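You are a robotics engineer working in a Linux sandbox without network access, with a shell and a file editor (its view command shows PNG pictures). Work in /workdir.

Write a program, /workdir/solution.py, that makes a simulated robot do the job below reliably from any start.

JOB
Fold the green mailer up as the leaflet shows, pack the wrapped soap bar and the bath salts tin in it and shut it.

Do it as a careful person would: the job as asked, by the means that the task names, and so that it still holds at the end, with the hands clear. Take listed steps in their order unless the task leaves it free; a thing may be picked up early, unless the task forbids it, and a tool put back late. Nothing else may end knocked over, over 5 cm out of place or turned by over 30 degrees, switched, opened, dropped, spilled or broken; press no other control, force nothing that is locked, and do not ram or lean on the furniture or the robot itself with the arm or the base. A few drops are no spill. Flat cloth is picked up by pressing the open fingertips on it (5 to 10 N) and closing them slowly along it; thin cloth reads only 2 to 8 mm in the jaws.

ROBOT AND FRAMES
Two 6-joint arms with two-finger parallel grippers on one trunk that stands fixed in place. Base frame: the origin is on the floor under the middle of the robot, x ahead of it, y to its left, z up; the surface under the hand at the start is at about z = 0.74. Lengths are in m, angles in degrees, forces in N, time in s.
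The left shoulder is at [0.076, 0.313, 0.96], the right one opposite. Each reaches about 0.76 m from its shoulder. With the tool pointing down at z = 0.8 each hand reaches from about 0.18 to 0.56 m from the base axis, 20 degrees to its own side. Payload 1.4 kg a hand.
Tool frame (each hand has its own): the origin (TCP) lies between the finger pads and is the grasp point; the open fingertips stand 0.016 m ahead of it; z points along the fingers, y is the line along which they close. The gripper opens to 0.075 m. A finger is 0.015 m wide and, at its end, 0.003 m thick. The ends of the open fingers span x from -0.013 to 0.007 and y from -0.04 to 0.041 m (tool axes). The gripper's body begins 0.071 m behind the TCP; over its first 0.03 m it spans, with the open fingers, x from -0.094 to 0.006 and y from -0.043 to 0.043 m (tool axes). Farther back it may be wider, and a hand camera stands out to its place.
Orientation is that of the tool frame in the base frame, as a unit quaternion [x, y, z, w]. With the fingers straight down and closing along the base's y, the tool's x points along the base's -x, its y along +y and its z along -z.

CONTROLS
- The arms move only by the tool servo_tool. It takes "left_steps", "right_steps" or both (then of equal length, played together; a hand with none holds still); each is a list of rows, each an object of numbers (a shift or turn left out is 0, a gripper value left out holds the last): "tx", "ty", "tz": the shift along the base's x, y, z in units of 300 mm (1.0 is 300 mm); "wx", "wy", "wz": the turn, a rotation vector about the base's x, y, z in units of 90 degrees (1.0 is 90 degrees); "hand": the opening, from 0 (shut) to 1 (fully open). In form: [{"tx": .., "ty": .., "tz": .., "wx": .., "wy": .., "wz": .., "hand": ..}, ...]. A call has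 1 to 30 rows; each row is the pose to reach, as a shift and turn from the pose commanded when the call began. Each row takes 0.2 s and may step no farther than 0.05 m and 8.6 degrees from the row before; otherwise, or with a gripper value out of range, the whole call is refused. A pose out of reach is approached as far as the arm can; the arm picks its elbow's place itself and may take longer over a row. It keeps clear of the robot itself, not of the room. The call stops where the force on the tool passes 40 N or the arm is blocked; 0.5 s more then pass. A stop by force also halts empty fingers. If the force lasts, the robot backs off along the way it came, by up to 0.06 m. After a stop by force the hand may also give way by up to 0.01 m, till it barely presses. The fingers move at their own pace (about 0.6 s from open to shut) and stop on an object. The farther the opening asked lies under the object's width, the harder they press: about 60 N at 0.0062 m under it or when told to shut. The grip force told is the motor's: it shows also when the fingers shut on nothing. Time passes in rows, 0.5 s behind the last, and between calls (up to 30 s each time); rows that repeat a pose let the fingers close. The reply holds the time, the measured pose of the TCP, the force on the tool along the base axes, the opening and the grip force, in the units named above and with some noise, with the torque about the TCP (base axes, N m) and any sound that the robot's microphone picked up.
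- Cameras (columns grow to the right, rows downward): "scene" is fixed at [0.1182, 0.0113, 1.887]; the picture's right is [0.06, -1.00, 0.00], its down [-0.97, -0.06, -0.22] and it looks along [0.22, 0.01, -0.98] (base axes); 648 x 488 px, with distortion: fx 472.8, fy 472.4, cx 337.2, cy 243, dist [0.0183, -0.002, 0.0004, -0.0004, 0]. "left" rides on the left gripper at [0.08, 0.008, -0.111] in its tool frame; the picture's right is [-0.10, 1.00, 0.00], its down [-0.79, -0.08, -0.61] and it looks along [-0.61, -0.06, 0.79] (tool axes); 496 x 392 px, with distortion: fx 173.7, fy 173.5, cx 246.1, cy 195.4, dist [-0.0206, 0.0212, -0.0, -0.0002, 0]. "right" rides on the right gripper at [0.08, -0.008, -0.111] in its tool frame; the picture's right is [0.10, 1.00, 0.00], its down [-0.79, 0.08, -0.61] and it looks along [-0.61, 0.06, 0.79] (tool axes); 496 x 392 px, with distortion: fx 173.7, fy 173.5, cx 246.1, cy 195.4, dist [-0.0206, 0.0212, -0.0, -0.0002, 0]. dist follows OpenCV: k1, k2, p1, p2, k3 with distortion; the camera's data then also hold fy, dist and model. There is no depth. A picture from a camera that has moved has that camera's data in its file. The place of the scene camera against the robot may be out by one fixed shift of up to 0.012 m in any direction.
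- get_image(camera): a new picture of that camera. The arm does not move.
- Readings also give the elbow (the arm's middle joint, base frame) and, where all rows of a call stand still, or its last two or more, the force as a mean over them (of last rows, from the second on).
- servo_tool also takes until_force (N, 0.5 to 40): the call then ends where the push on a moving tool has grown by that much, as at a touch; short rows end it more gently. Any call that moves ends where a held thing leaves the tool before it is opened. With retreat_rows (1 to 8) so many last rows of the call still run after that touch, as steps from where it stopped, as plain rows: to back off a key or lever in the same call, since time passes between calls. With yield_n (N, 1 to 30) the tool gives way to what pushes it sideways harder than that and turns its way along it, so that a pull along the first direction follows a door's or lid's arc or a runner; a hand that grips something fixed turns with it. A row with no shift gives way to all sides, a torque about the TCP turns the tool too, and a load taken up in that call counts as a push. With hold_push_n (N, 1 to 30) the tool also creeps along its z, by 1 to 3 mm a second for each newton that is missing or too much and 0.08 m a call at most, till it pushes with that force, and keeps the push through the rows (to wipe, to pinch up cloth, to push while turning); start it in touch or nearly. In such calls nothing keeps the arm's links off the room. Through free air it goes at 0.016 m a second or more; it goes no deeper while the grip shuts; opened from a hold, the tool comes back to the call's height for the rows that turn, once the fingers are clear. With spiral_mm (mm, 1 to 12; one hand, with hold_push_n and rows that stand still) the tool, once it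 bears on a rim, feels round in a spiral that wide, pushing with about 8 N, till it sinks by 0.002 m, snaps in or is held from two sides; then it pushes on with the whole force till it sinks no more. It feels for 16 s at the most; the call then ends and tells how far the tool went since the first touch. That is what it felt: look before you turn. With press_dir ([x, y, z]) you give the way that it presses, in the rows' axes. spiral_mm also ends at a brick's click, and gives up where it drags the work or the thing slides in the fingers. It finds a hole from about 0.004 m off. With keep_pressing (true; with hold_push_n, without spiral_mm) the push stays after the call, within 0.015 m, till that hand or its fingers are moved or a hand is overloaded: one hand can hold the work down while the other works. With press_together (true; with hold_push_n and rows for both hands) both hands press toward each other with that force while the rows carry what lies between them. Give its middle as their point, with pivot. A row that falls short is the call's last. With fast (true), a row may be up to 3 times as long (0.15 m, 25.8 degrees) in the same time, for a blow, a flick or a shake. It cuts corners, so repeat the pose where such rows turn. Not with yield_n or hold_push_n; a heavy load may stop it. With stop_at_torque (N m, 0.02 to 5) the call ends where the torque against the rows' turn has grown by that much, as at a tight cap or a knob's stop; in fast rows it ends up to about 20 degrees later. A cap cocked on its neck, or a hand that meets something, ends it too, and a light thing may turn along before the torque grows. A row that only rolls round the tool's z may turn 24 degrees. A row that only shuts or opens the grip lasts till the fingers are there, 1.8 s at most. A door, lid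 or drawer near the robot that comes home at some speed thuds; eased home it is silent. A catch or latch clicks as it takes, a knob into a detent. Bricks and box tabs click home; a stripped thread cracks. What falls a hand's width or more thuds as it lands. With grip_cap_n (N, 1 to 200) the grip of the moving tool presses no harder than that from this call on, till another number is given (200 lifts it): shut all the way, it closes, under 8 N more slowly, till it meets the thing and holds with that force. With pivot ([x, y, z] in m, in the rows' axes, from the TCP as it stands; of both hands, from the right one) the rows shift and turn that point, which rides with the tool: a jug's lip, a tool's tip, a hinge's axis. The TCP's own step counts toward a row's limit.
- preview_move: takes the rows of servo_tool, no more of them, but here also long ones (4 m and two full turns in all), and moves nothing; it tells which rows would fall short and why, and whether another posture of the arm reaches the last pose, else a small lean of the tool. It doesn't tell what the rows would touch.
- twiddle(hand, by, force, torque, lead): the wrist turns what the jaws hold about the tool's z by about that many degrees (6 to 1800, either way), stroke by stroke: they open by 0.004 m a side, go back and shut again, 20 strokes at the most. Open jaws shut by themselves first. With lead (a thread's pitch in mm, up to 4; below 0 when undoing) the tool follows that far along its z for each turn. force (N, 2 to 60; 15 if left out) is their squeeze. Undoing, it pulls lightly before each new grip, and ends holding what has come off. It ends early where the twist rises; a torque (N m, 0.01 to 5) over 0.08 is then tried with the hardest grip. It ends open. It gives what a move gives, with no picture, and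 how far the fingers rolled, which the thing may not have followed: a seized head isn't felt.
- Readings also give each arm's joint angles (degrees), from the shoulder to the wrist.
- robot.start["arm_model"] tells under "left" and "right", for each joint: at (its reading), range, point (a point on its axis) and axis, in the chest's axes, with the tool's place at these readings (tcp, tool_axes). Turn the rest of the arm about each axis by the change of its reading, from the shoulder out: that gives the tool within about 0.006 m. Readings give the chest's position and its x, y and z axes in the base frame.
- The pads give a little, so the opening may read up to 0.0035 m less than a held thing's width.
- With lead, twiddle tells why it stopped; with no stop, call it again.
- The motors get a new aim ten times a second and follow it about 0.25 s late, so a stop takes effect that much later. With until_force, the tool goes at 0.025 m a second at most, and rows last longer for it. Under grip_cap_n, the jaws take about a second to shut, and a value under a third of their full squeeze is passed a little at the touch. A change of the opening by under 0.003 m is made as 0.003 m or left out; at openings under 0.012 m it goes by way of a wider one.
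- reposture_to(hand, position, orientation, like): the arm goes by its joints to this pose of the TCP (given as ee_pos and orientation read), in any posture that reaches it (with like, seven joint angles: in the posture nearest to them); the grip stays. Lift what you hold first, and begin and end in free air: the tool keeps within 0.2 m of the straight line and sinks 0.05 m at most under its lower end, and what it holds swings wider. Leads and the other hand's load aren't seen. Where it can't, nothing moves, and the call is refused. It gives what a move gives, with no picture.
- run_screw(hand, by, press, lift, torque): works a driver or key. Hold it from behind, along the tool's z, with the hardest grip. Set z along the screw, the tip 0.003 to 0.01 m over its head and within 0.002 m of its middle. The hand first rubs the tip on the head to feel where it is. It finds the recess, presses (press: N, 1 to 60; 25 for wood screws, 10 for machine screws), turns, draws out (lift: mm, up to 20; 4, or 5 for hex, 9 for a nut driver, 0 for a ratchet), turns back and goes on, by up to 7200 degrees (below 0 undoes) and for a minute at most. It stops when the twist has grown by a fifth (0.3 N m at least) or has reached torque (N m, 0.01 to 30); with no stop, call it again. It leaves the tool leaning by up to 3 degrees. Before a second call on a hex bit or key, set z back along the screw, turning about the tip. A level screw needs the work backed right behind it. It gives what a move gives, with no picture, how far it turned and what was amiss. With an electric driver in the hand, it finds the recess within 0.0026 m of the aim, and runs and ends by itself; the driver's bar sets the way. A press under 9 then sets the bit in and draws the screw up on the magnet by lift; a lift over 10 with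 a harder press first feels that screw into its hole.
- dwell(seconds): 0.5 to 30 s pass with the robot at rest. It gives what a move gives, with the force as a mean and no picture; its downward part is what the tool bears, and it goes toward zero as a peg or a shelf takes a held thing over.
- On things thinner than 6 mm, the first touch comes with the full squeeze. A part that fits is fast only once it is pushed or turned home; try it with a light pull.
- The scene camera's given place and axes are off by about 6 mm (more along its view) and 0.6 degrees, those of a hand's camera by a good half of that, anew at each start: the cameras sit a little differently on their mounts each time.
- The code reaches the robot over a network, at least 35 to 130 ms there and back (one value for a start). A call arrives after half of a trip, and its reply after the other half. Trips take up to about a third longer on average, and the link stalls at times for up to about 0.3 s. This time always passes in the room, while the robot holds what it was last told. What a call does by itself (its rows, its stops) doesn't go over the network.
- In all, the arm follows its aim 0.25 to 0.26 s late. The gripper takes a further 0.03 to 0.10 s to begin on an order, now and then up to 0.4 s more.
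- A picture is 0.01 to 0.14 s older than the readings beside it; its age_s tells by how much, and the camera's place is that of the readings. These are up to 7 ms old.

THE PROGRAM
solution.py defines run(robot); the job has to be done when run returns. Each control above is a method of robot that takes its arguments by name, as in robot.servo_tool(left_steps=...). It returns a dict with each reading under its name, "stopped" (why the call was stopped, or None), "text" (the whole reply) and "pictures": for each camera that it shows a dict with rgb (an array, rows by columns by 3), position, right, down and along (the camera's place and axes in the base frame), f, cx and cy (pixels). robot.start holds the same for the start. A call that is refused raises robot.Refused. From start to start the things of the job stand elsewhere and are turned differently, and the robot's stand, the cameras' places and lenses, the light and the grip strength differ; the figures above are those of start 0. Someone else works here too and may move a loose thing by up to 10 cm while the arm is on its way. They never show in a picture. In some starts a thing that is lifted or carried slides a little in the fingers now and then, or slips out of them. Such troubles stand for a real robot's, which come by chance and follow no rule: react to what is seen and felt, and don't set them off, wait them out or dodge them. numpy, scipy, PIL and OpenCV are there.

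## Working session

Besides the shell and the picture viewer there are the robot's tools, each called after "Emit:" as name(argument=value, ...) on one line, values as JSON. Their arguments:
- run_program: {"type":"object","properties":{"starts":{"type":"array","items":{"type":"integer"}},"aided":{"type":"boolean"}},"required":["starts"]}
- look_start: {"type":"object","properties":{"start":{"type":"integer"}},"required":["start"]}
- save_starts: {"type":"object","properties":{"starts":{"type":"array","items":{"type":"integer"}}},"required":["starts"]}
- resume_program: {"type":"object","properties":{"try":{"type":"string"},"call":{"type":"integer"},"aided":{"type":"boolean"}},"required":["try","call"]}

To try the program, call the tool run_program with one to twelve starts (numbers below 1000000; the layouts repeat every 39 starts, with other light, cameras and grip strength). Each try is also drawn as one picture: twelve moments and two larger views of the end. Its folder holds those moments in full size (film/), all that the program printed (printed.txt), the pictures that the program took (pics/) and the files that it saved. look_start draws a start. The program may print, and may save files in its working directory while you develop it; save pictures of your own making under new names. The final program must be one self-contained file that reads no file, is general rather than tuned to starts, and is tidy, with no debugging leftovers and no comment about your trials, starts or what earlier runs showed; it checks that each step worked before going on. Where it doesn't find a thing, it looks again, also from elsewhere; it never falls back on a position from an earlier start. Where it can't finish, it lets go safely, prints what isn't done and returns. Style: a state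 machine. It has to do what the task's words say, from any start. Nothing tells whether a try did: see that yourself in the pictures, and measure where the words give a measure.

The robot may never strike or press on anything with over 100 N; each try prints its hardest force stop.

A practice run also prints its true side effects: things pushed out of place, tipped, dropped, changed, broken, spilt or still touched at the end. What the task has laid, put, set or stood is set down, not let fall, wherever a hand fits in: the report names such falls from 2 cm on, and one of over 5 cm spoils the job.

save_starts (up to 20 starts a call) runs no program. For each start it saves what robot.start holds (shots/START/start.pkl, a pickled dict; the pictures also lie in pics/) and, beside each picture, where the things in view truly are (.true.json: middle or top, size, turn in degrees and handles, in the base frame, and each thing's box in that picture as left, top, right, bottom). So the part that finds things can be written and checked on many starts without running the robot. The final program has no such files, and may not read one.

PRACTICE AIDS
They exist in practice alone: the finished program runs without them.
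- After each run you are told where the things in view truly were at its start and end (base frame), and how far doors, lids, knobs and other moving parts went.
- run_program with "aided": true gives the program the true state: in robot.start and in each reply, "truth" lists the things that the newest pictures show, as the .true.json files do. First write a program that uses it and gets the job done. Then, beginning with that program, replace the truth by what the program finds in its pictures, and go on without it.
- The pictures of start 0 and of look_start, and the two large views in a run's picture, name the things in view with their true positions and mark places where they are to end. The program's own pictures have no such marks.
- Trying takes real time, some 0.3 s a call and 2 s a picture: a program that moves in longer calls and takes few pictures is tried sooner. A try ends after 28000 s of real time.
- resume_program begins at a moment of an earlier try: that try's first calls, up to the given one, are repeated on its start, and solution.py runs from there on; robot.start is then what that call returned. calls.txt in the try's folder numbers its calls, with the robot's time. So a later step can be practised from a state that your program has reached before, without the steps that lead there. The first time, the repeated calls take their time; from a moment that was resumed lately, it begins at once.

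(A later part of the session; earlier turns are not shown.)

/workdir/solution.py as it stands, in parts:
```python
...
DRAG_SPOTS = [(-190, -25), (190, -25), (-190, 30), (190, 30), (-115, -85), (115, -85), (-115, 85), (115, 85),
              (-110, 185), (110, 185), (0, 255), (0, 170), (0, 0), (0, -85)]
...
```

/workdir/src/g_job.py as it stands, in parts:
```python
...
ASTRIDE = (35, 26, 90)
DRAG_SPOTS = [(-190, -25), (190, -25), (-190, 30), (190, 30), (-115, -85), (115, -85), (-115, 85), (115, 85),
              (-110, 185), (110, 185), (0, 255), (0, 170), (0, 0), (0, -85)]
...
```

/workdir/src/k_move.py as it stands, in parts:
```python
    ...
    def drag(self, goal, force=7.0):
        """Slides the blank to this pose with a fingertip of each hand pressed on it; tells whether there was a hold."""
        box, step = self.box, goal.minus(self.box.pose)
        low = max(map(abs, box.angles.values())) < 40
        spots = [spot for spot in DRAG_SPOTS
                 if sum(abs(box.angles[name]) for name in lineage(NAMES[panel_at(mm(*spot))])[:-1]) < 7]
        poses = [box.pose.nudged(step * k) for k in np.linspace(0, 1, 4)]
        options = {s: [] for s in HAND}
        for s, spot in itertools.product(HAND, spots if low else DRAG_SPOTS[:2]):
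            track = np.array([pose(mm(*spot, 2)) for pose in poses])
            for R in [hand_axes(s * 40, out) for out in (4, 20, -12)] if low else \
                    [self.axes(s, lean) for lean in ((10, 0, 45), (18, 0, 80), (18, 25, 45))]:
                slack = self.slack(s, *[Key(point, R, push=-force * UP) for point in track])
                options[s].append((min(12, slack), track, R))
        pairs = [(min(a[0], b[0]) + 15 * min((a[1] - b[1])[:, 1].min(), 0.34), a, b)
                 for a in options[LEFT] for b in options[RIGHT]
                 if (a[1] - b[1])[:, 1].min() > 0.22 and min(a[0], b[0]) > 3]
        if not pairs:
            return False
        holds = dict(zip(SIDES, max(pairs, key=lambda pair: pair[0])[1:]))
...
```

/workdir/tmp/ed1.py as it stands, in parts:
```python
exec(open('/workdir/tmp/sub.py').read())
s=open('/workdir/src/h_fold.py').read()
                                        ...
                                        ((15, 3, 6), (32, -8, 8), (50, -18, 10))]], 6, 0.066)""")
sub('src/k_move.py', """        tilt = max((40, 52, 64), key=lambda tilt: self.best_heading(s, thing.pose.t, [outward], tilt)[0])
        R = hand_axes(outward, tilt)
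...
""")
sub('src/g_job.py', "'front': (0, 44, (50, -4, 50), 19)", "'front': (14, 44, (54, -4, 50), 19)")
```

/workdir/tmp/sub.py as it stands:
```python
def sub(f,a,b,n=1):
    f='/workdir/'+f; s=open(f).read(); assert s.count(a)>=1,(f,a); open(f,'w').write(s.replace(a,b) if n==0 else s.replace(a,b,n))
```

```bash
cd /workdir && cat src/l_plan.py src/m_machine.py exp/dev.py exp/ops.py exp/all.py mk.py tmp/drym.py
```

```text
    # ------------------------------------------------------------ room to work

    def slack(self, s, *keys):
        """The least room that these keys leave to a hand.

        It is counted in degrees to the joints' ends, and in steps of 3 mm to the table's edge and to what stands
        at the back.
        """
        arm, rooms = self.rig.arms[HAND[s]], []
        for key in keys:
            edge = key.pose.t[0] - self.table.near if key.push[2] < -2 else 1.0
            rooms += [min(self.table.clearance(key.pose(HAND_BALLS[:, :3]), HAND_BALLS[:, 3]), edge) / 0.003,
                      arm.angles_for(key.pose, arm.rest)[1]]
        return min(rooms)

    def rehearse(self, steps):
        """Gives the slack that these steps would have, as a function of the mailer's pose and of the least that matters."""
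        actor, back = Rehearsal(self), self.box.pose.inverse()
        points = [self.box.rim()[0][::3]]
        for step in steps:
            step.act(actor)
            points.append(actor.box.rim()[0][::3])
        points = back(np.vstack(points))
        keys = [(s, back @ key.pose, key.push) for s in HAND for key in actor.rig.noted[HAND[s]]]

        def slack(pose, enough=-90.0):
            least = 90.0
            for i, (s, local, push) in enumerate(keys):
                least = min(least, self.slack(s, Key(pose(local.t), pose.R @ local.R, push=push)))
                if least < enough:
                    keys.insert(0, keys.pop(i))           # the likeliest to rule out the next pose too
                    return least
            return min(least, self.table.clearance(pose(points)) / 0.003)
        return slack

    def place_for(self, steps):
        """A pose of the mailer that leaves room for these steps and is near the usual one; and the slack there."""
        slack, best, merit = self.rehearse(steps), (None, -90.0), -10.0
        for pose in PLACES:
            enough = max(merit + 40 * gap(pose, HOME), 2.0)
            if enough >= AMPLE:
                break
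            if pose.t[0] > self.table.near + 0.05 and (room := slack(pose, enough)) > enough:
                best, merit = (pose, room), min(room, AMPLE) - 40 * gap(pose, HOME)
        return best


class StandIn:
    """Takes the rig's place in a rehearsal: notes the keys and moves nothing."""

    def __init__(self, rig):
        self.keys, self.clicks, self.noted = dict(rig.keys), 0, {name: [] for name in SIDES}

    def move(self, speed=None, settle=None, squeeze=None, **paths):
        for name, path in paths.items():
            path = path if isinstance(path, list) else [path]
            for key in path:
                if not any(gap(key.pose, other.pose) < 0.008 and key.push[2] > other.push[2] - 2
                           for other in self.noted[name][-3:]):
                    self.noted[name].append(key)
            self.keys[name] = path[-1]

    def tip(self, name):
        return self.keys[name].pose

    def trim(self, *_, **__):
        pass

    def wait(self, _):
        pass


class Rehearsal(Job):
    """Goes through steps in thought, each with the result that is expected of it."""

    def __init__(self, job):
        self.rig, self.box, self.things, self.pinned = StandIn(job.rig), job.box, job.things, None
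        self.loose, self.attempt = set(), 0

    def see(self, pose=None, **angles):
        self.box = self.box.folded(**{name: expected for name, (expected, _) in angles.items()})

    def peek(self, *_):
        pass

    def pack(self, thing):
        self.unpin()
        self.go(thing.side, self.packing_keys(thing))


# ---------------------------------------------------------------- the order of work

class Step:
    """One step: what it is for, how it is done, and how it shows that it is done."""

    def __init__(self, purpose, act, done, tries=3, usual=True):
        self.purpose, self.act, self.done, self.tries, self.usual = purpose, act, done, tries, usual


def bent(least, *panels):
    return lambda job: sum(job.box.angles[panel] for panel in panels) >= least


def ear_step(s, wall):
    return Step(f'fold the {HAND[s]} ears in', lambda job: job.fold_ear(s, wall), bent(68, ear_name(s, wall)))


def side_steps(s):
    outer, top, inner = (name + LETTER[s] for name in ('outer', 'top', 'inner'))
    return [Step('stand the front wall upright', lambda job: job.touch_up(s, 'front'), bent(82, 'front'), usual=False),
            Step('stand the back wall upright', lambda job: job.touch_up(s, 'back'), bent(82, 'back'), usual=False),
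            Step(f'lift the {HAND[s]} flap', lambda job: job.lift_flap(s), bent(9, top, inner), 10),
            Step(f'roll the {HAND[s]} wall in', lambda job: job.roll_side(s), bent(255, outer, top, inner))]


def wing_step(s):
    return Step(f'fold the {HAND[s]} wing', lambda job: job.fold_wing(s), bent(84, 'wing' + LETTER[s]))


def packing_step(name):
    return Step(f'pack the {name}', lambda job: job.pack(job.things[name]), lambda job: job.holds(job.things[name]), 6)


STAGES = [       # the steps of one stage are done with the mailer in one place
    [Step('lift the front wall', lambda job: job.lift_front(), bent(8, 'front'), 10)],
    [Step('lift the lid\'s wing', lambda job: job.lift_wing(), bent(12, 'wingL'), 10),
     Step('fold the back wall up', lambda job: job.fold_back_wall(), bent(70, 'back'))],
    [Step('fold the front wall up', lambda job: job.fold_front_wall(), bent(70, 'front')),
     *[ear_step(s, wall) for s in (LEFT, RIGHT) for wall in ('back', 'front')], *side_steps(RIGHT), *side_steps(LEFT)],
    [Step('fold the tuck flap', lambda job: job.fold_tuck(), bent(42, 'tuck')), wing_step(LEFT), wing_step(RIGHT)],
    [packing_step('soap'), packing_step('tin'),
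     Step('crease the lid', lambda job: job.crease_lid(), bent(28, 'lid')),
     Step('shut the lid', lambda job: job.tuck_in(), bent(86, 'lid'))]]


class Machine:
    """The state machine.  Each state is a method that gives the next state."""

    def __init__(self, job):
        self.job = job
        self.stages = [list(stage) for stage in STAGES]
        self.placed = False
        self.tries = self.troubles = 0

    def run(self):
        state = self.survey
        while state:
            try:
                state = state()
            except Trouble as trouble:
                note('TROUBLE', trouble)
                self.troubles += 1
                self.reason = str(trouble)
                state = self.recover if self.troubles < 15 else self.give_up

    def survey(self):
        self.job.survey()
        return self.clear

    def clear(self):
        """Gets the soap and the tin out of the way of the folding."""
        job = self.job
        for thing in job.things.values():
            for _ in range(4):
                if not job.aside(thing):
                    job.put_aside(thing)
            if not job.aside(thing):
                raise Trouble(f'the {thing.name} stays in the way')
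            job.park(HAND[thing.side])
        job.see(job.box.pose)
        self.cleared = True
        return self.choose

    def choose(self):
        """Strikes the steps that are done off the list."""
        while self.stages and self.stages[0][0].done(self.job):
            self.stages[0].pop(0)
            self.tries = 0
            if not self.stages[0]:
                self.stages.pop(0)
                self.placed = False
        if not self.stages:
            return self.finish
        if self.tries >= self.stages[0][0].tries:
            self.reason = 'it did not work in several tries'
            return self.give_up
        return self.place

    def place(self):
        """Slides the mailer to where there is room for the stage, or for its first steps, unless it stands well enough."""
        job, (step, *rest) = self.job, self.stages[0]
        if self.placed and job.rehearse([step])(job.box.pose) > 2:
            return self.work
        rest = [later for later in rest if later.usual]
        for count in dict.fromkeys((len(rest), len(rest) // 2, 0)):
            goal, room = job.place_for([step, *rest[:count]])
            if goal:
                slack = job.rehearse([step, *rest[:count]])
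                note('PLACE', goal.t, round(heading(goal.R[:, 0])), count, len(rest), 'room', round(room), 'here', round(slack(job.box.pose)), 'gap', round(gap(job.box.pose, goal), 3))
                if gap(job.box.pose, goal) > 0.04 or slack(job.box.pose) < min(room, AMPLE) - 3:
                    job.bring(goal, slack)
                self.placed = True
                return self.work
        raise Trouble(f'there is no room on the table to {step.purpose}')

    def work(self):
        self.job.attempt = self.tries
        self.tries += 1
        note('STEP', self.stages[0][0].purpose, self.tries)
        save(self.job, machine=self)
        self.stages[0][0].act(self.job)
        return self.choose

    def recover(self):
        self.job.withdraw()
        if self.job.table is None:
            return self.survey
        self.job.see(self.job.box.pose)
        for thing in self.job.things.values():
            if not self.job.holds(thing):
                self.job.search(thing)
        return self.choose if getattr(self, 'cleared', False) else self.clear

    def finish(self):
        self.job.unpin()
        self.job.park()
        print('Done: the mailer is folded, packed and shut.')

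    def give_up(self):
        print(f'Not done: {", ".join(dict.fromkeys(step.purpose for stage in self.stages for step in stage))} '
              f'({self.reason}).')
        note('GIVE UP', self.reason)
        self.job.withdraw()


import pickle, builtins, base64, time, zlib
np.set_printoptions(precision=4, suppress=True, linewidth=220)
def note(*a):
    if isinstance(__import__('sys')._getframe(1).f_locals.get('self'),Rehearsal): return
    with open('log.txt','a') as f: builtins.print(*a,file=f)
TNAME={'front wall':'front','back wall':'back','lid':'lid','tuck flap':'tuck'}
for _s,_n in (('right','R'),('left','L')):
    for _a,_b in (('outer wall','outer'),('wall top','top'),('inner wall','inner'),('front ear','earF'),('back ear','earB'),('lid wing','wing')): TNAME[f'{_s} {_a}']=_b+_n
class Spy:
    """dev: counts calls, keeps the truth"""
    def __init__(s,robot,start=None,n=0): s.r=robot; s.start=start or robot.start; s.n=n; s.truth={}; s.fresh={}; s.Refused=robot.Refused
    def __getattr__(s,k):
        if k.startswith('__') or k=='r': raise AttributeError(k)
        def f(**kw):
            out=getattr(s.r,k)(**kw); s.n+=1
            if k=='servo_tool':
                s.fresh={}
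                for l in out['text'].split('\n'):
                    if not l.startswith(('clock','left_','right_','chest','left joints','right joints','stops so far')): note('   TEXT',s.n,l)
            for t in out.get('truth',[]) if k=='get_image' else []:
                n=t['name'].replace('green mailer ',''); n=TNAME.get(n,n); s.truth[n]=t; s.fresh[n]=t; s.__dict__.setdefault('all',{})[n]=t
            return out
        return f
    def __getstate__(s): return {k:v for k,v in s.__dict__.items() if k not in('r','Refused')}
    def __setstate__(s,d): s.__dict__.update(d)
def tstr(T):
    m=T.get('green mailer'); s=f"M {m['centre']} yaw {m['yaw']} tilt {m['tilt']} " if m else ''
    return s+' '.join(f"{k}={T[k]['now']:.0f}" for k in NAMES if k in T and abs(T[k]['now'])>=0.5)
def tell(job,tag='',cams=('scene',)):
    vs=[job.rig.look(c) for c in cams]; note(f'[{job.rig.robot.n}]',tag,tstr(job.rig.robot.fresh)); return vs
def rep(job,name,tag=''):
    rig=job.rig; e=rig.tip(name).minus(rig.keys[name].pose)
    loc=job.box.pose.inverse()(rig.tip(name).t)*1000 if job.box is not None else ''
    note(f'   [{rig.robot.n}]',tag,name,'tip',np.round(rig.tip(name).t,4),'box',np.round(loc,1),'err',np.round(e[:3]*1000,1),np.round(np.degrees(e[3:]),1),'F',rig.reply[name+'_ft_force'],'w',rig.width(name))
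def true_box(job):
    T=job.rig.robot.truth; m=T['green mailer']
    return Mailer.lying(*m['centre'][:2],m['yaw'],{k:T[k]['now'] for k in NAMES[1:] if k in T})
def _enc(o):
    if type(o).__name__ in ('Pose','Arm','Rig','Key','Mailer','Job','Spy','Table','Thing'):
        return {'__cls__':type(o).__name__,'d':{k:_enc(v) for k,v in (o.__getstate__() if isinstance(o,Spy) else o.__dict__).items() if k not in('start','views')}}
    if isinstance(o,dict): return {k:_enc(v) for k,v in o.items() if k not in('pictures',)}
    if isinstance(o,(list,tuple)): return type(o)(_enc(v) for v in o)
    return o
def _dec(o):
    if isinstance(o,dict) and '__cls__' in o:
        c=globals()[o['__cls__']]; x=c.__new__(c); x.__dict__.update({k:_dec(v) for k,v in o['d'].items()}); return x
    if isinstance(o,dict): return {k:_dec(v) for k,v in o.items()}
    if isinstance(o,(list,tuple)): return type(o)(_dec(v) for v in o)
    return o
def save(job,tag='',machine=None):
    if machine: job.progress=(len(machine.stages),len(machine.stages[0]),machine.tries-1)
    n=job.rig.robot.n; pickle.dump(_enc(job),open(f'state_{n}.pkl','wb')); note(f'SAVED call {n} t={job.rig.reply["clock"]}',tag)
def begin(robot):
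    if STATE is None: return Job(Spy(robot))
    job=_dec(pickle.loads(zlib.decompress(base64.b64decode(STATE)))); job.__dict__.setdefault('loose',set()); job.rig.__dict__.setdefault('astray',set()); job.rig.robot.r=robot; job.rig.robot.Refused=robot.Refused; return job
_look=Rig.look
def vdump(v,job):
    d=dict(name=v.name,png=cv2.imencode('.png',v.rgb[...,::-1])[1].tobytes(),t=v.pose.t,R=v.pose.R,f=v.f,c=v.c,k=v.k,gains=job.rig.gains.get(v.name,1.0))
    return d
def machine_of(job):
    m=Machine(job)
    if hasattr(job,'progress'):
        a,b,m.tries=job.progress; m.stages=m.stages[len(m.stages)-a:]; m.stages[0]=m.stages[0][len(m.stages[0])-b:]; m.placed=m.cleared=True; m.survey=m.choose
    return m
def run(robot):
    job=begin(robot)
    try: main(job)
    except Exception:
        import traceback; note(traceback.format_exc())
    save(job,'end')
def true_pose(job):
    T=job.rig.robot.truth; m=T['green mailer']; F=job.rig.robot.fresh
    yaw=m['yaw']
    ax=[(F[k]['pivot'],mm(*p,0)) for k,p in (('outerL',(-90.8,0)),('outerR',(90.8,0))) if k in F]
    if len(ax)==2: yaw=(yaw+yaw+wrap(heading(np.subtract(ax[1][0],ax[0][0]))-yaw))/2
    return Mailer.lying(*m['centre'][:2],yaw).pose
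def sync(job,tag='',cams=('scene',)):
    """dev: the box from the truth"""
    vs=tell(job,tag,cams); T=job.rig.robot.truth
    if not hasattr(job,'shift'): job.shift=job.box.pose@true_pose(job).inverse()
    job.box=Mailer(job.shift@true_pose(job),{k:T[k]['now'] for k in NAMES[1:] if k in T}); return vs
PEEK=True
def _peek(job,s,tag):
    if PEEK: tell(job,'  . '+tag,(HAND[s],))
    rep(job,HAND[s],'' if PEEK else tag)
Job.peek=_peek
def _surveyed(job,views):
    T=job.rig.robot.truth
    note('table near',job.table.near,'far',np.round(job.table.far[40:-40:12],2))
    if 'green mailer' in T:
        job.shift=job.box.pose@true_pose(job).inverse(); note('shift',job.shift.minus(Pose()))
        for th,n in zip(job.things.values(),('wrapped soap bar','bath salts tin')):
            if n in T: note('  ',th.name,th.pose.t,'err',np.round((th.pose.t-job.shift(np.array(T[n]['centre'])))[:2]*1000,1))
    save(job,'surveyed')
Job.surveyed=_surveyed
_see0,_track0=Job.see,track
def _see(job,pose=None,**angles):
    global JOB
    JOB=job; job.__dict__.setdefault('loose',set()); job.rig.robot.all={}
    return _see0(job,pose,**angles)
Job.see=_see
def track(sights,before,pose,angles,touched):
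    job=JOB; rig=job.rig; dump=[dict(vdump(s.view,job),doubt=(s.doubt[0],np.degrees(s.doubt[3]))) for s in sights]
    t0=time.process_time(); m,share=_track0(sights,before,pose,angles,touched); dt=time.process_time()-t0
    T=rig.robot.all; true=None; txt=''
    if 'green mailer' in T:
        tp=job.shift@true_pose(job); true=(tp.t,tp.R,{k:T[k]['now'] for k in NAMES[1:] if k in T},T['green mailer']['tilt'])
        txt=f"err {np.round(m.pose.minus(tp)[[0,1,5]]*(1000,1000,57.3),1)} tilt {true[3]}"
    A=true[2] if true else {}
    ang=' '.join(f"{k}{'*'*(k in angles)}={m.angles[k]:.0f}"+(f"({m.angles[k]-A[k]:+.0f})" if k in A else '') for k in NAMES[1:] if k in touched or abs(A.get(k,m.angles[k])-m.angles[k])>3)
    note(f'[{rig.robot.n}] SEE {share:.2f} {dt:.1f}s at',np.round(m.pose.t[:2],3),round(m.yaw,1),'off',np.round(m.pose.minus(pose)[[0,1,5]]*(1000,1000,57.3),1),txt,ang)
    pickle.dump(dict(views=dump,before=(before.pose.t,before.pose.R,before.angles),true=true,got=(m.pose.t,m.pose.R,m.angles,share),
        pose=(pose.t,pose.R),angles=angles,touched=set(touched),pinned=job.pinned,
        things={n:(t.pose.t,t.pose.R) for n,t in job.things.items()},tips={h:(rig.tip(h).t,rig.tip(h).R,rig.width(h),rig.keys[h].push) for h in SIDES}),open(f'see_{rig.robot.n:04d}.pkl','wb'))
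    return m,share
def fine(job,*names): note('     ',' '.join(f"{k}={job.rig.robot.truth[k]['now']}" for k in names))
def main(job):
    machine_of(job).run()
#!/usr/bin/env python3
"""mk.py exp.py [state.pkl] : builds a development solution.py"""
import sys,glob,base64,zlib,os
src=''.join(open(f).read() for f in sorted(glob.glob('/workdir/src/[a-y]_*.py')))
st='None' if len(sys.argv)<3 else repr(base64.b64encode(zlib.compress(open(sys.argv[2],'rb').read())).decode())
ops=open('/workdir/exp/ops.py').read() if os.path.exists('/workdir/exp/ops.py') else ''
open('/workdir/solution.py','w').write(src+open('/workdir/exp/dev.py').read()+f'\nSTATE={st}\n'+ops+open(sys.argv[1]).read())
compile(open('/workdir/solution.py').read(),'solution.py','exec')
"""drym.py start [quiet]: the whole machine without the robot, on a surveyed layout"""
import sys; S=int(sys.argv[1]); QUIET=len(sys.argv)>2
sys.argv=['dry.py','/workdir/tmp/empty.py','/workdir/runs/017_start8/state_49.pkl']
open('/workdir/tmp/empty.py','w').write('def main(job): pass\n')
_p=print
def print(*a,**k):
    s=' '.join(map(str,a))
    if not QUIET or '!!!' in s or s.startswith(('PLACE','TROUBLE','GIVE','Done','Not','time','drag','aside')): _p(s)
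exec(open('/workdir/tmp/dry.py').read().replace("exec(open('/workdir/exp/ops.py')","#"))
import time
old=job; job=Job.__new__(Job); job.__dict__.update(old.__dict__); job.things={'soap': Thing('soap', LEFT, 0.046), 'tin': Thing('tin', RIGHT, 0.051)}; job.pinned=None; job.rig.gains={}; job.attempt=0; job.loose=set(); job.rig.astray=set()
for a in job.rig.arms.values(): a.rest=a.solve(Pose((0.33,a.side*0.18,0.86),DOWN),a.q)[0]
fs=sorted(glob.glob(f'/workdir/runs/*_start{S}/state_*.pkl'),key=lambda f:(-int(f.split('/')[3][:3]),int(f.split('_')[-1][:-4])))
st=next((j for j in (_dec(pickle.load(open(f,'rb'))) for f in fs if int(f.split('/')[3][:3])>86) if getattr(j,'table',None) is not None and not hasattr(j,'progress')),None)
if st: job.box,job.table,job.things=st.box,st.table,st.things
else:
    V,B,T_,shift=survey(S); balance(V,B); job.box=B
    for th in job.things.values(): th.find(V)
    job.table=Table(V,B,job.things.values())
Job.survey=nothing; Job.search=nothing; Job.check_grip=nothing
Thing.fit=lambda self,v,near,*a: (0.8,self.pose)
def _dsee(self,pose=None,**k):
    self.box=Mailer(pose or self.box.pose,self.box.angles|{n:v[0] for n,v in k.items()})
    if pose is not None: print('drag',self.box.pose.t[:2],round(self.box.yaw),'clear',round(1000*self.table.clearance(self.box.rim()[0])))
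Job.see=_dsee
_dn=Job.draw_near
def dn(self,thing,toward):
    _dn(self,thing,toward); thing.pose=Pose(thing.pose.t+0.12*unit(toward-thing.pose.t),thing.pose.R); print('aside: slid',thing.name,thing.pose.t)
Job.draw_near=dn
t0=time.time(); Machine(job).run(); print('time',round(T[0]),'cpu',round(time.time()-t0))
```

```bash
cd /workdir && cat > tmp/e.py <<'EOF'
exec(open('/workdir/tmp/sub.py').read())
sub('src/k_move.py',"spots if low else DRAG_SPOTS[:2]","spots if low else DRAG_SPOTS[:4]")
EOF
python3 tmp/e.py; cat tmp/dry.py | head -80; ./mk.py exp/all.py; export OMP_NUM_THREADS=1 OPENBLAS_NUM_THREADS=1; (timeout 400 python3 -u tmp/drym.py 1 q > tmp/d1.txt 2>&1 & timeout 400 python3 -u tmp/drym.py 8 q > tmp/d8.txt 2>&1; wait); cut -c1-200 tmp/d1.txt | tail -30; echo; cut -c1-200 tmp/d8.txt | tail -30
```

```text
"""dry.py exp.py state.pkl : runs main(job) without the robot; prints reach room and clearances per move"""
exec(open('/workdir/tmp/plan.py').read())
src=open('/workdir/exp/dev.py').read()
exec(src[:src.index('_look=Rig.look')].replace("with open('log.txt','a') as f: builtins.print(*a,file=f)","print(*a)"))
DRY=True
job=_dec(pickle.load(open(sys.argv[2],'rb')))
for n in SIDES: ARMS[n]=job.rig.arms[n]
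def nothing(*a,**k): return None
sync=obs=tell=rep=save=nothing; Job.peek=nothing
def arm_points(name,q,opening):
    arm=job.rig.arms[name]; _,P,A=arm.chain(q+arm.errors[:6])
    fore=unit(P[2]-P[3]); n=np.cross(A[3],fore); n*=np.sign(n[2]); el=P[2]+0.06*n-0.06*fore
    C=np.array(_cyl(P[4],P[4]-0.06*A[4],0.031)+_cyl(P[3]-0.036*A[3],P[3]+0.036*A[3],0.031)+_cyl(P[3],P[4],0.028)+_cyl(P[3],el,0.032)+_cyl(el,P[2],0.045)+_cyl(P[2]-0.05*A[2],P[2]+0.05*A[2],0.035)+_cyl(P[2],P[1],0.035))
    return arm.tip_pose(q)(cloud(opening)),C
cmd={n:(job.rig.arms[n].q+job.rig.arms[n].give(job.rig.arms[n].q,job.rig.keys[n].push),job.rig.width(n)) for n in SIDES}
T=[0.0]
def move(self,speed=0.15,settle=1,squeeze=None,**paths):
    paths={n:p if isinstance(p,list) else [p] for n,p in paths.items()}; rows=self.rows(paths,speed)
    N=len(next(iter(rows.values()))); T[0]+=0.2*(N+settle)+0.6; worst={n:{} for n in paths}; rm={n:(99,0) for n in paths}; gap=(99,0)
    for i in range(N):
        for n in paths:
            arm=self.arms[n]; pose,g,push=rows[n][i]; q_,r=arm.angles_for(pose,arm.q); rm[n]=min(rm[n],(r,i)); arm.q=q_ if r>-8 else arm.q
            if 'VERB' in globals(): print(i,n[0],np.round(np.degrees(q_)),round(r))
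            cmd[n]=(arm.q+arm.give(arm.q,push),cmd[n][1] if g is None else g); self.reply[n+'_width']=cmd[n][1]
            if job.box is not None:
                H,C=arm_points(n,arm.q,cmd[n][1]); P=np.vstack([H[cloud(cmd[n][1])[:,2]<-TIPZ],C])
                for k in NAMES[1:]:
                    if job.box.panels[k](OUTLINE[k])[:,2].max()>TABLE+0.004: worst[n][k]=min(worst[n].get(k,(99,0)),(pdist(P,job.box,k).min(),i))
                worst[n]['table']=min(worst[n].get('table',(99,0)),((P[:,2].min()-TABLE)*1000,i))
        if i%2==0 or i==N-1:
            A,B=(np.vstack(arm_points(n,*cmd[n]))[::2] for n in SIDES)
            gap=min(gap,(cKDTree(A).query(B,distance_upper_bound=0.1)[0].min()*1000,i))
            A,B=(np.vstack(arm_points(n,self.arms[n].q,cmd[n][1]))[::2] for n in SIDES)
            gap=min(gap,(cKDTree(A).query(B,distance_upper_bound=0.1)[0].min()*1000+0.01,i))
    for n,p in paths.items():
        self.keys[n]=p[-1]; f=sys._getframe(1)
        while f.f_code.co_name in('go','<lambda>'): f=f.f_back
        if rm[n][0]<8 or gap[0]<35 or min([v[0] for v in worst[n].values()]+[9])<8: print(f'{f.f_code.co_name}:{f.f_lineno} {n[0]} rows {N} room {rm[n][0]:.0f}@{rm[n][1]}'+(' !!!' if rm[n][0]<3 else ''),f'arm {gap[0]:.0f}@{gap[1]}'+(' !!!' if gap[0]<30 else '') if gap[0]<60 else '',' '.join(f'{k}{v[0]:.0f}@{v[1]}' for k,v in sorted(worst[n].items(),key=lambda kv:kv[1]) if v[0]<8))
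TIPZ=0.022
Rig.move=move; Rig.trim=nothing; Rig.wait=nothing;  Rig.look=nothing
exec(open('/workdir/exp/ops.py').read().replace('Job.peek=_peek','').replace('Job.see=','_see=').replace('def obs(','def _obs('))
def _dsee(self,**k): self.box=self.box.folded(**{n:v[0] for n,v in k.items()})
Job.see=_dsee
exec(compile(open(sys.argv[1]).read(),sys.argv[1],'exec'))
main(job); print('time',round(T[0]))
time 0
drag [ 0.4476 -0.0663] -71 clear 138
PLACE [0.428 0.    0.741] -90 0 0 room 10 here -90 gap 0.09
drag [0.428 0.   ] -90 clear 131
PLACE [0.38  0.05  0.741] -74 1 1 room 9 here -90 gap 0.084
drag [0.38 0.05] -74 clear 230
PLACE [0.38  0.    0.741] -86 8 8 room 12 here -11 gap 0.061
drag:1579 l rows 14 room 43@5  wingL-1@13
drag:1583 l rows 7 room 39@6  wingL-1@6 lid-1@5 earBL-1@4
drag:1590 l rows 5 room 36@4  earBL-1@0 wingL-1@1 lid-1@1 tuck1@3 back7@0
drag [0.38 0.  ] -86 clear 368
PLACE [0.38  0.    0.741] -86 2 2 room 9 here 9 gap 0.0
PLACE [0.38  0.    0.741] -86 3 3 room 11 here 11 gap 0.0
Done: the mailer is folded, packed and shut.
time 514 cpu 62

time 0
drag [ 0.4332 -0.0177] -94 clear 107
PLACE [0.38  0.    0.741] -86 0 0 room 26 here 30 gap 0.061
drag [0.38 0.  ] -86 clear 232
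PLACE [0.344 0.05  0.741] -82 1 1 room 10 here -90 gap 0.063
drag [0.344 0.05 ] -82 clear 266
PLACE [0.38  0.    0.741] -86 8 8 room 14 here -23 gap 0.063
drag:1583 l rows 7 room 30@0  wingL-1@6 lid-1@6 earBL0@6 back5@6
drag:1590 l rows 5 room 42@4  lid-1@1 wingL-1@2 earBL0@0 back5@0
drag [0.38 0.  ] -86 clear 266
PLACE [0.38  0.    0.741] -86 2 2 room 9 here 9 gap 0.0
PLACE [0.38  0.    0.741] -86 3 3 room 18 here 18 gap 0.0
Done: the mailer is folded, packed and shut.
time 512 cpu 60
```

```bash
cd /workdir && cat > tmp/e.py <<'EOF'
exec(open('/workdir/tmp/sub.py').read())
sub('src/g_job.py',"DRAG_SPOTS = [(-190, -25), (190, -25), (-190, 30), (190, 30),","DRAG_SPOTS = [(-190, -25), (190, -25), (-196, 15), (196, 15),")
sub('src/k_move.py',"((10, 0, 45), (18, 0, 80), (18, 25, 45))","((20, 0, 20), (24, 0, 60), (24, 25, 45))")
EOF
python3 tmp/e.py; ./mk.py exp/all.py; export OMP_NUM_THREADS=1 OPENBLAS_NUM_THREADS=1; (timeout 400 python3 -u tmp/drym.py 1  > tmp/d1.txt 2>&1 & timeout 400 python3 -u tmp/drym.py 8 > tmp/d8.txt 2>&1; wait); grep -E "^(drag|PLACE|TROU|Done|Not)" tmp/d1.txt | cut -c1-200 ; echo; grep -E "^(drag|PLACE|TROU|Done|Not)" tmp/d8.txt | cut -c1-200
```

```text
drag [ 0.4476 -0.0663] -71 clear 138
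PLACE [0.428 0.    0.741] -90 0 0 room 10 here -90 gap 0.09
drag [0.428 0.   ] -90 clear 131
PLACE [0.38  0.05  0.741] -74 1 1 room 9 here -90 gap 0.084
drag [0.38 0.05] -74 clear 230
PLACE [0.38  0.    0.741] -86 8 8 room 12 here -11 gap 0.061
drag:1583 l rows 7 room 43@6  wingL-1@6 earBL-0@6
drag:1590 l rows 5 room 40@4  wingL-1@2 earBL-1@1
drag [0.38 0.  ] -86 clear 368
PLACE [0.38  0.    0.741] -86 2 2 room 9 here 9 gap 0.0
PLACE [0.38  0.    0.741] -86 3 3 room 11 here 11 gap 0.0
Done: the mailer is folded, packed and shut.

drag [ 0.4332 -0.0177] -94 clear 107
PLACE [0.38  0.    0.741] -86 0 0 room 26 here 30 gap 0.061
drag [0.38 0.  ] -86 clear 232
PLACE [0.344 0.05  0.741] -82 1 1 room 10 here -90 gap 0.063
drag [0.344 0.05 ] -82 clear 266
PLACE [0.38  0.    0.741] -86 8 8 room 14 here -23 gap 0.063
drag:1583 l rows 7 room 13@0  wingL-1@4 earBL1@6 lid8@6
drag:1590 l rows 5 room 43@4  wingL-1@1 earBL2@0 lid6@1
drag [0.38 0.  ] -86 clear 266
PLACE [0.38  0.    0.741] -86 2 2 room 9 here 9 gap 0.0
PLACE [0.38  0.    0.741] -86 3 3 room 18 here 18 gap 0.0
Done: the mailer is folded, packed and shut.
```

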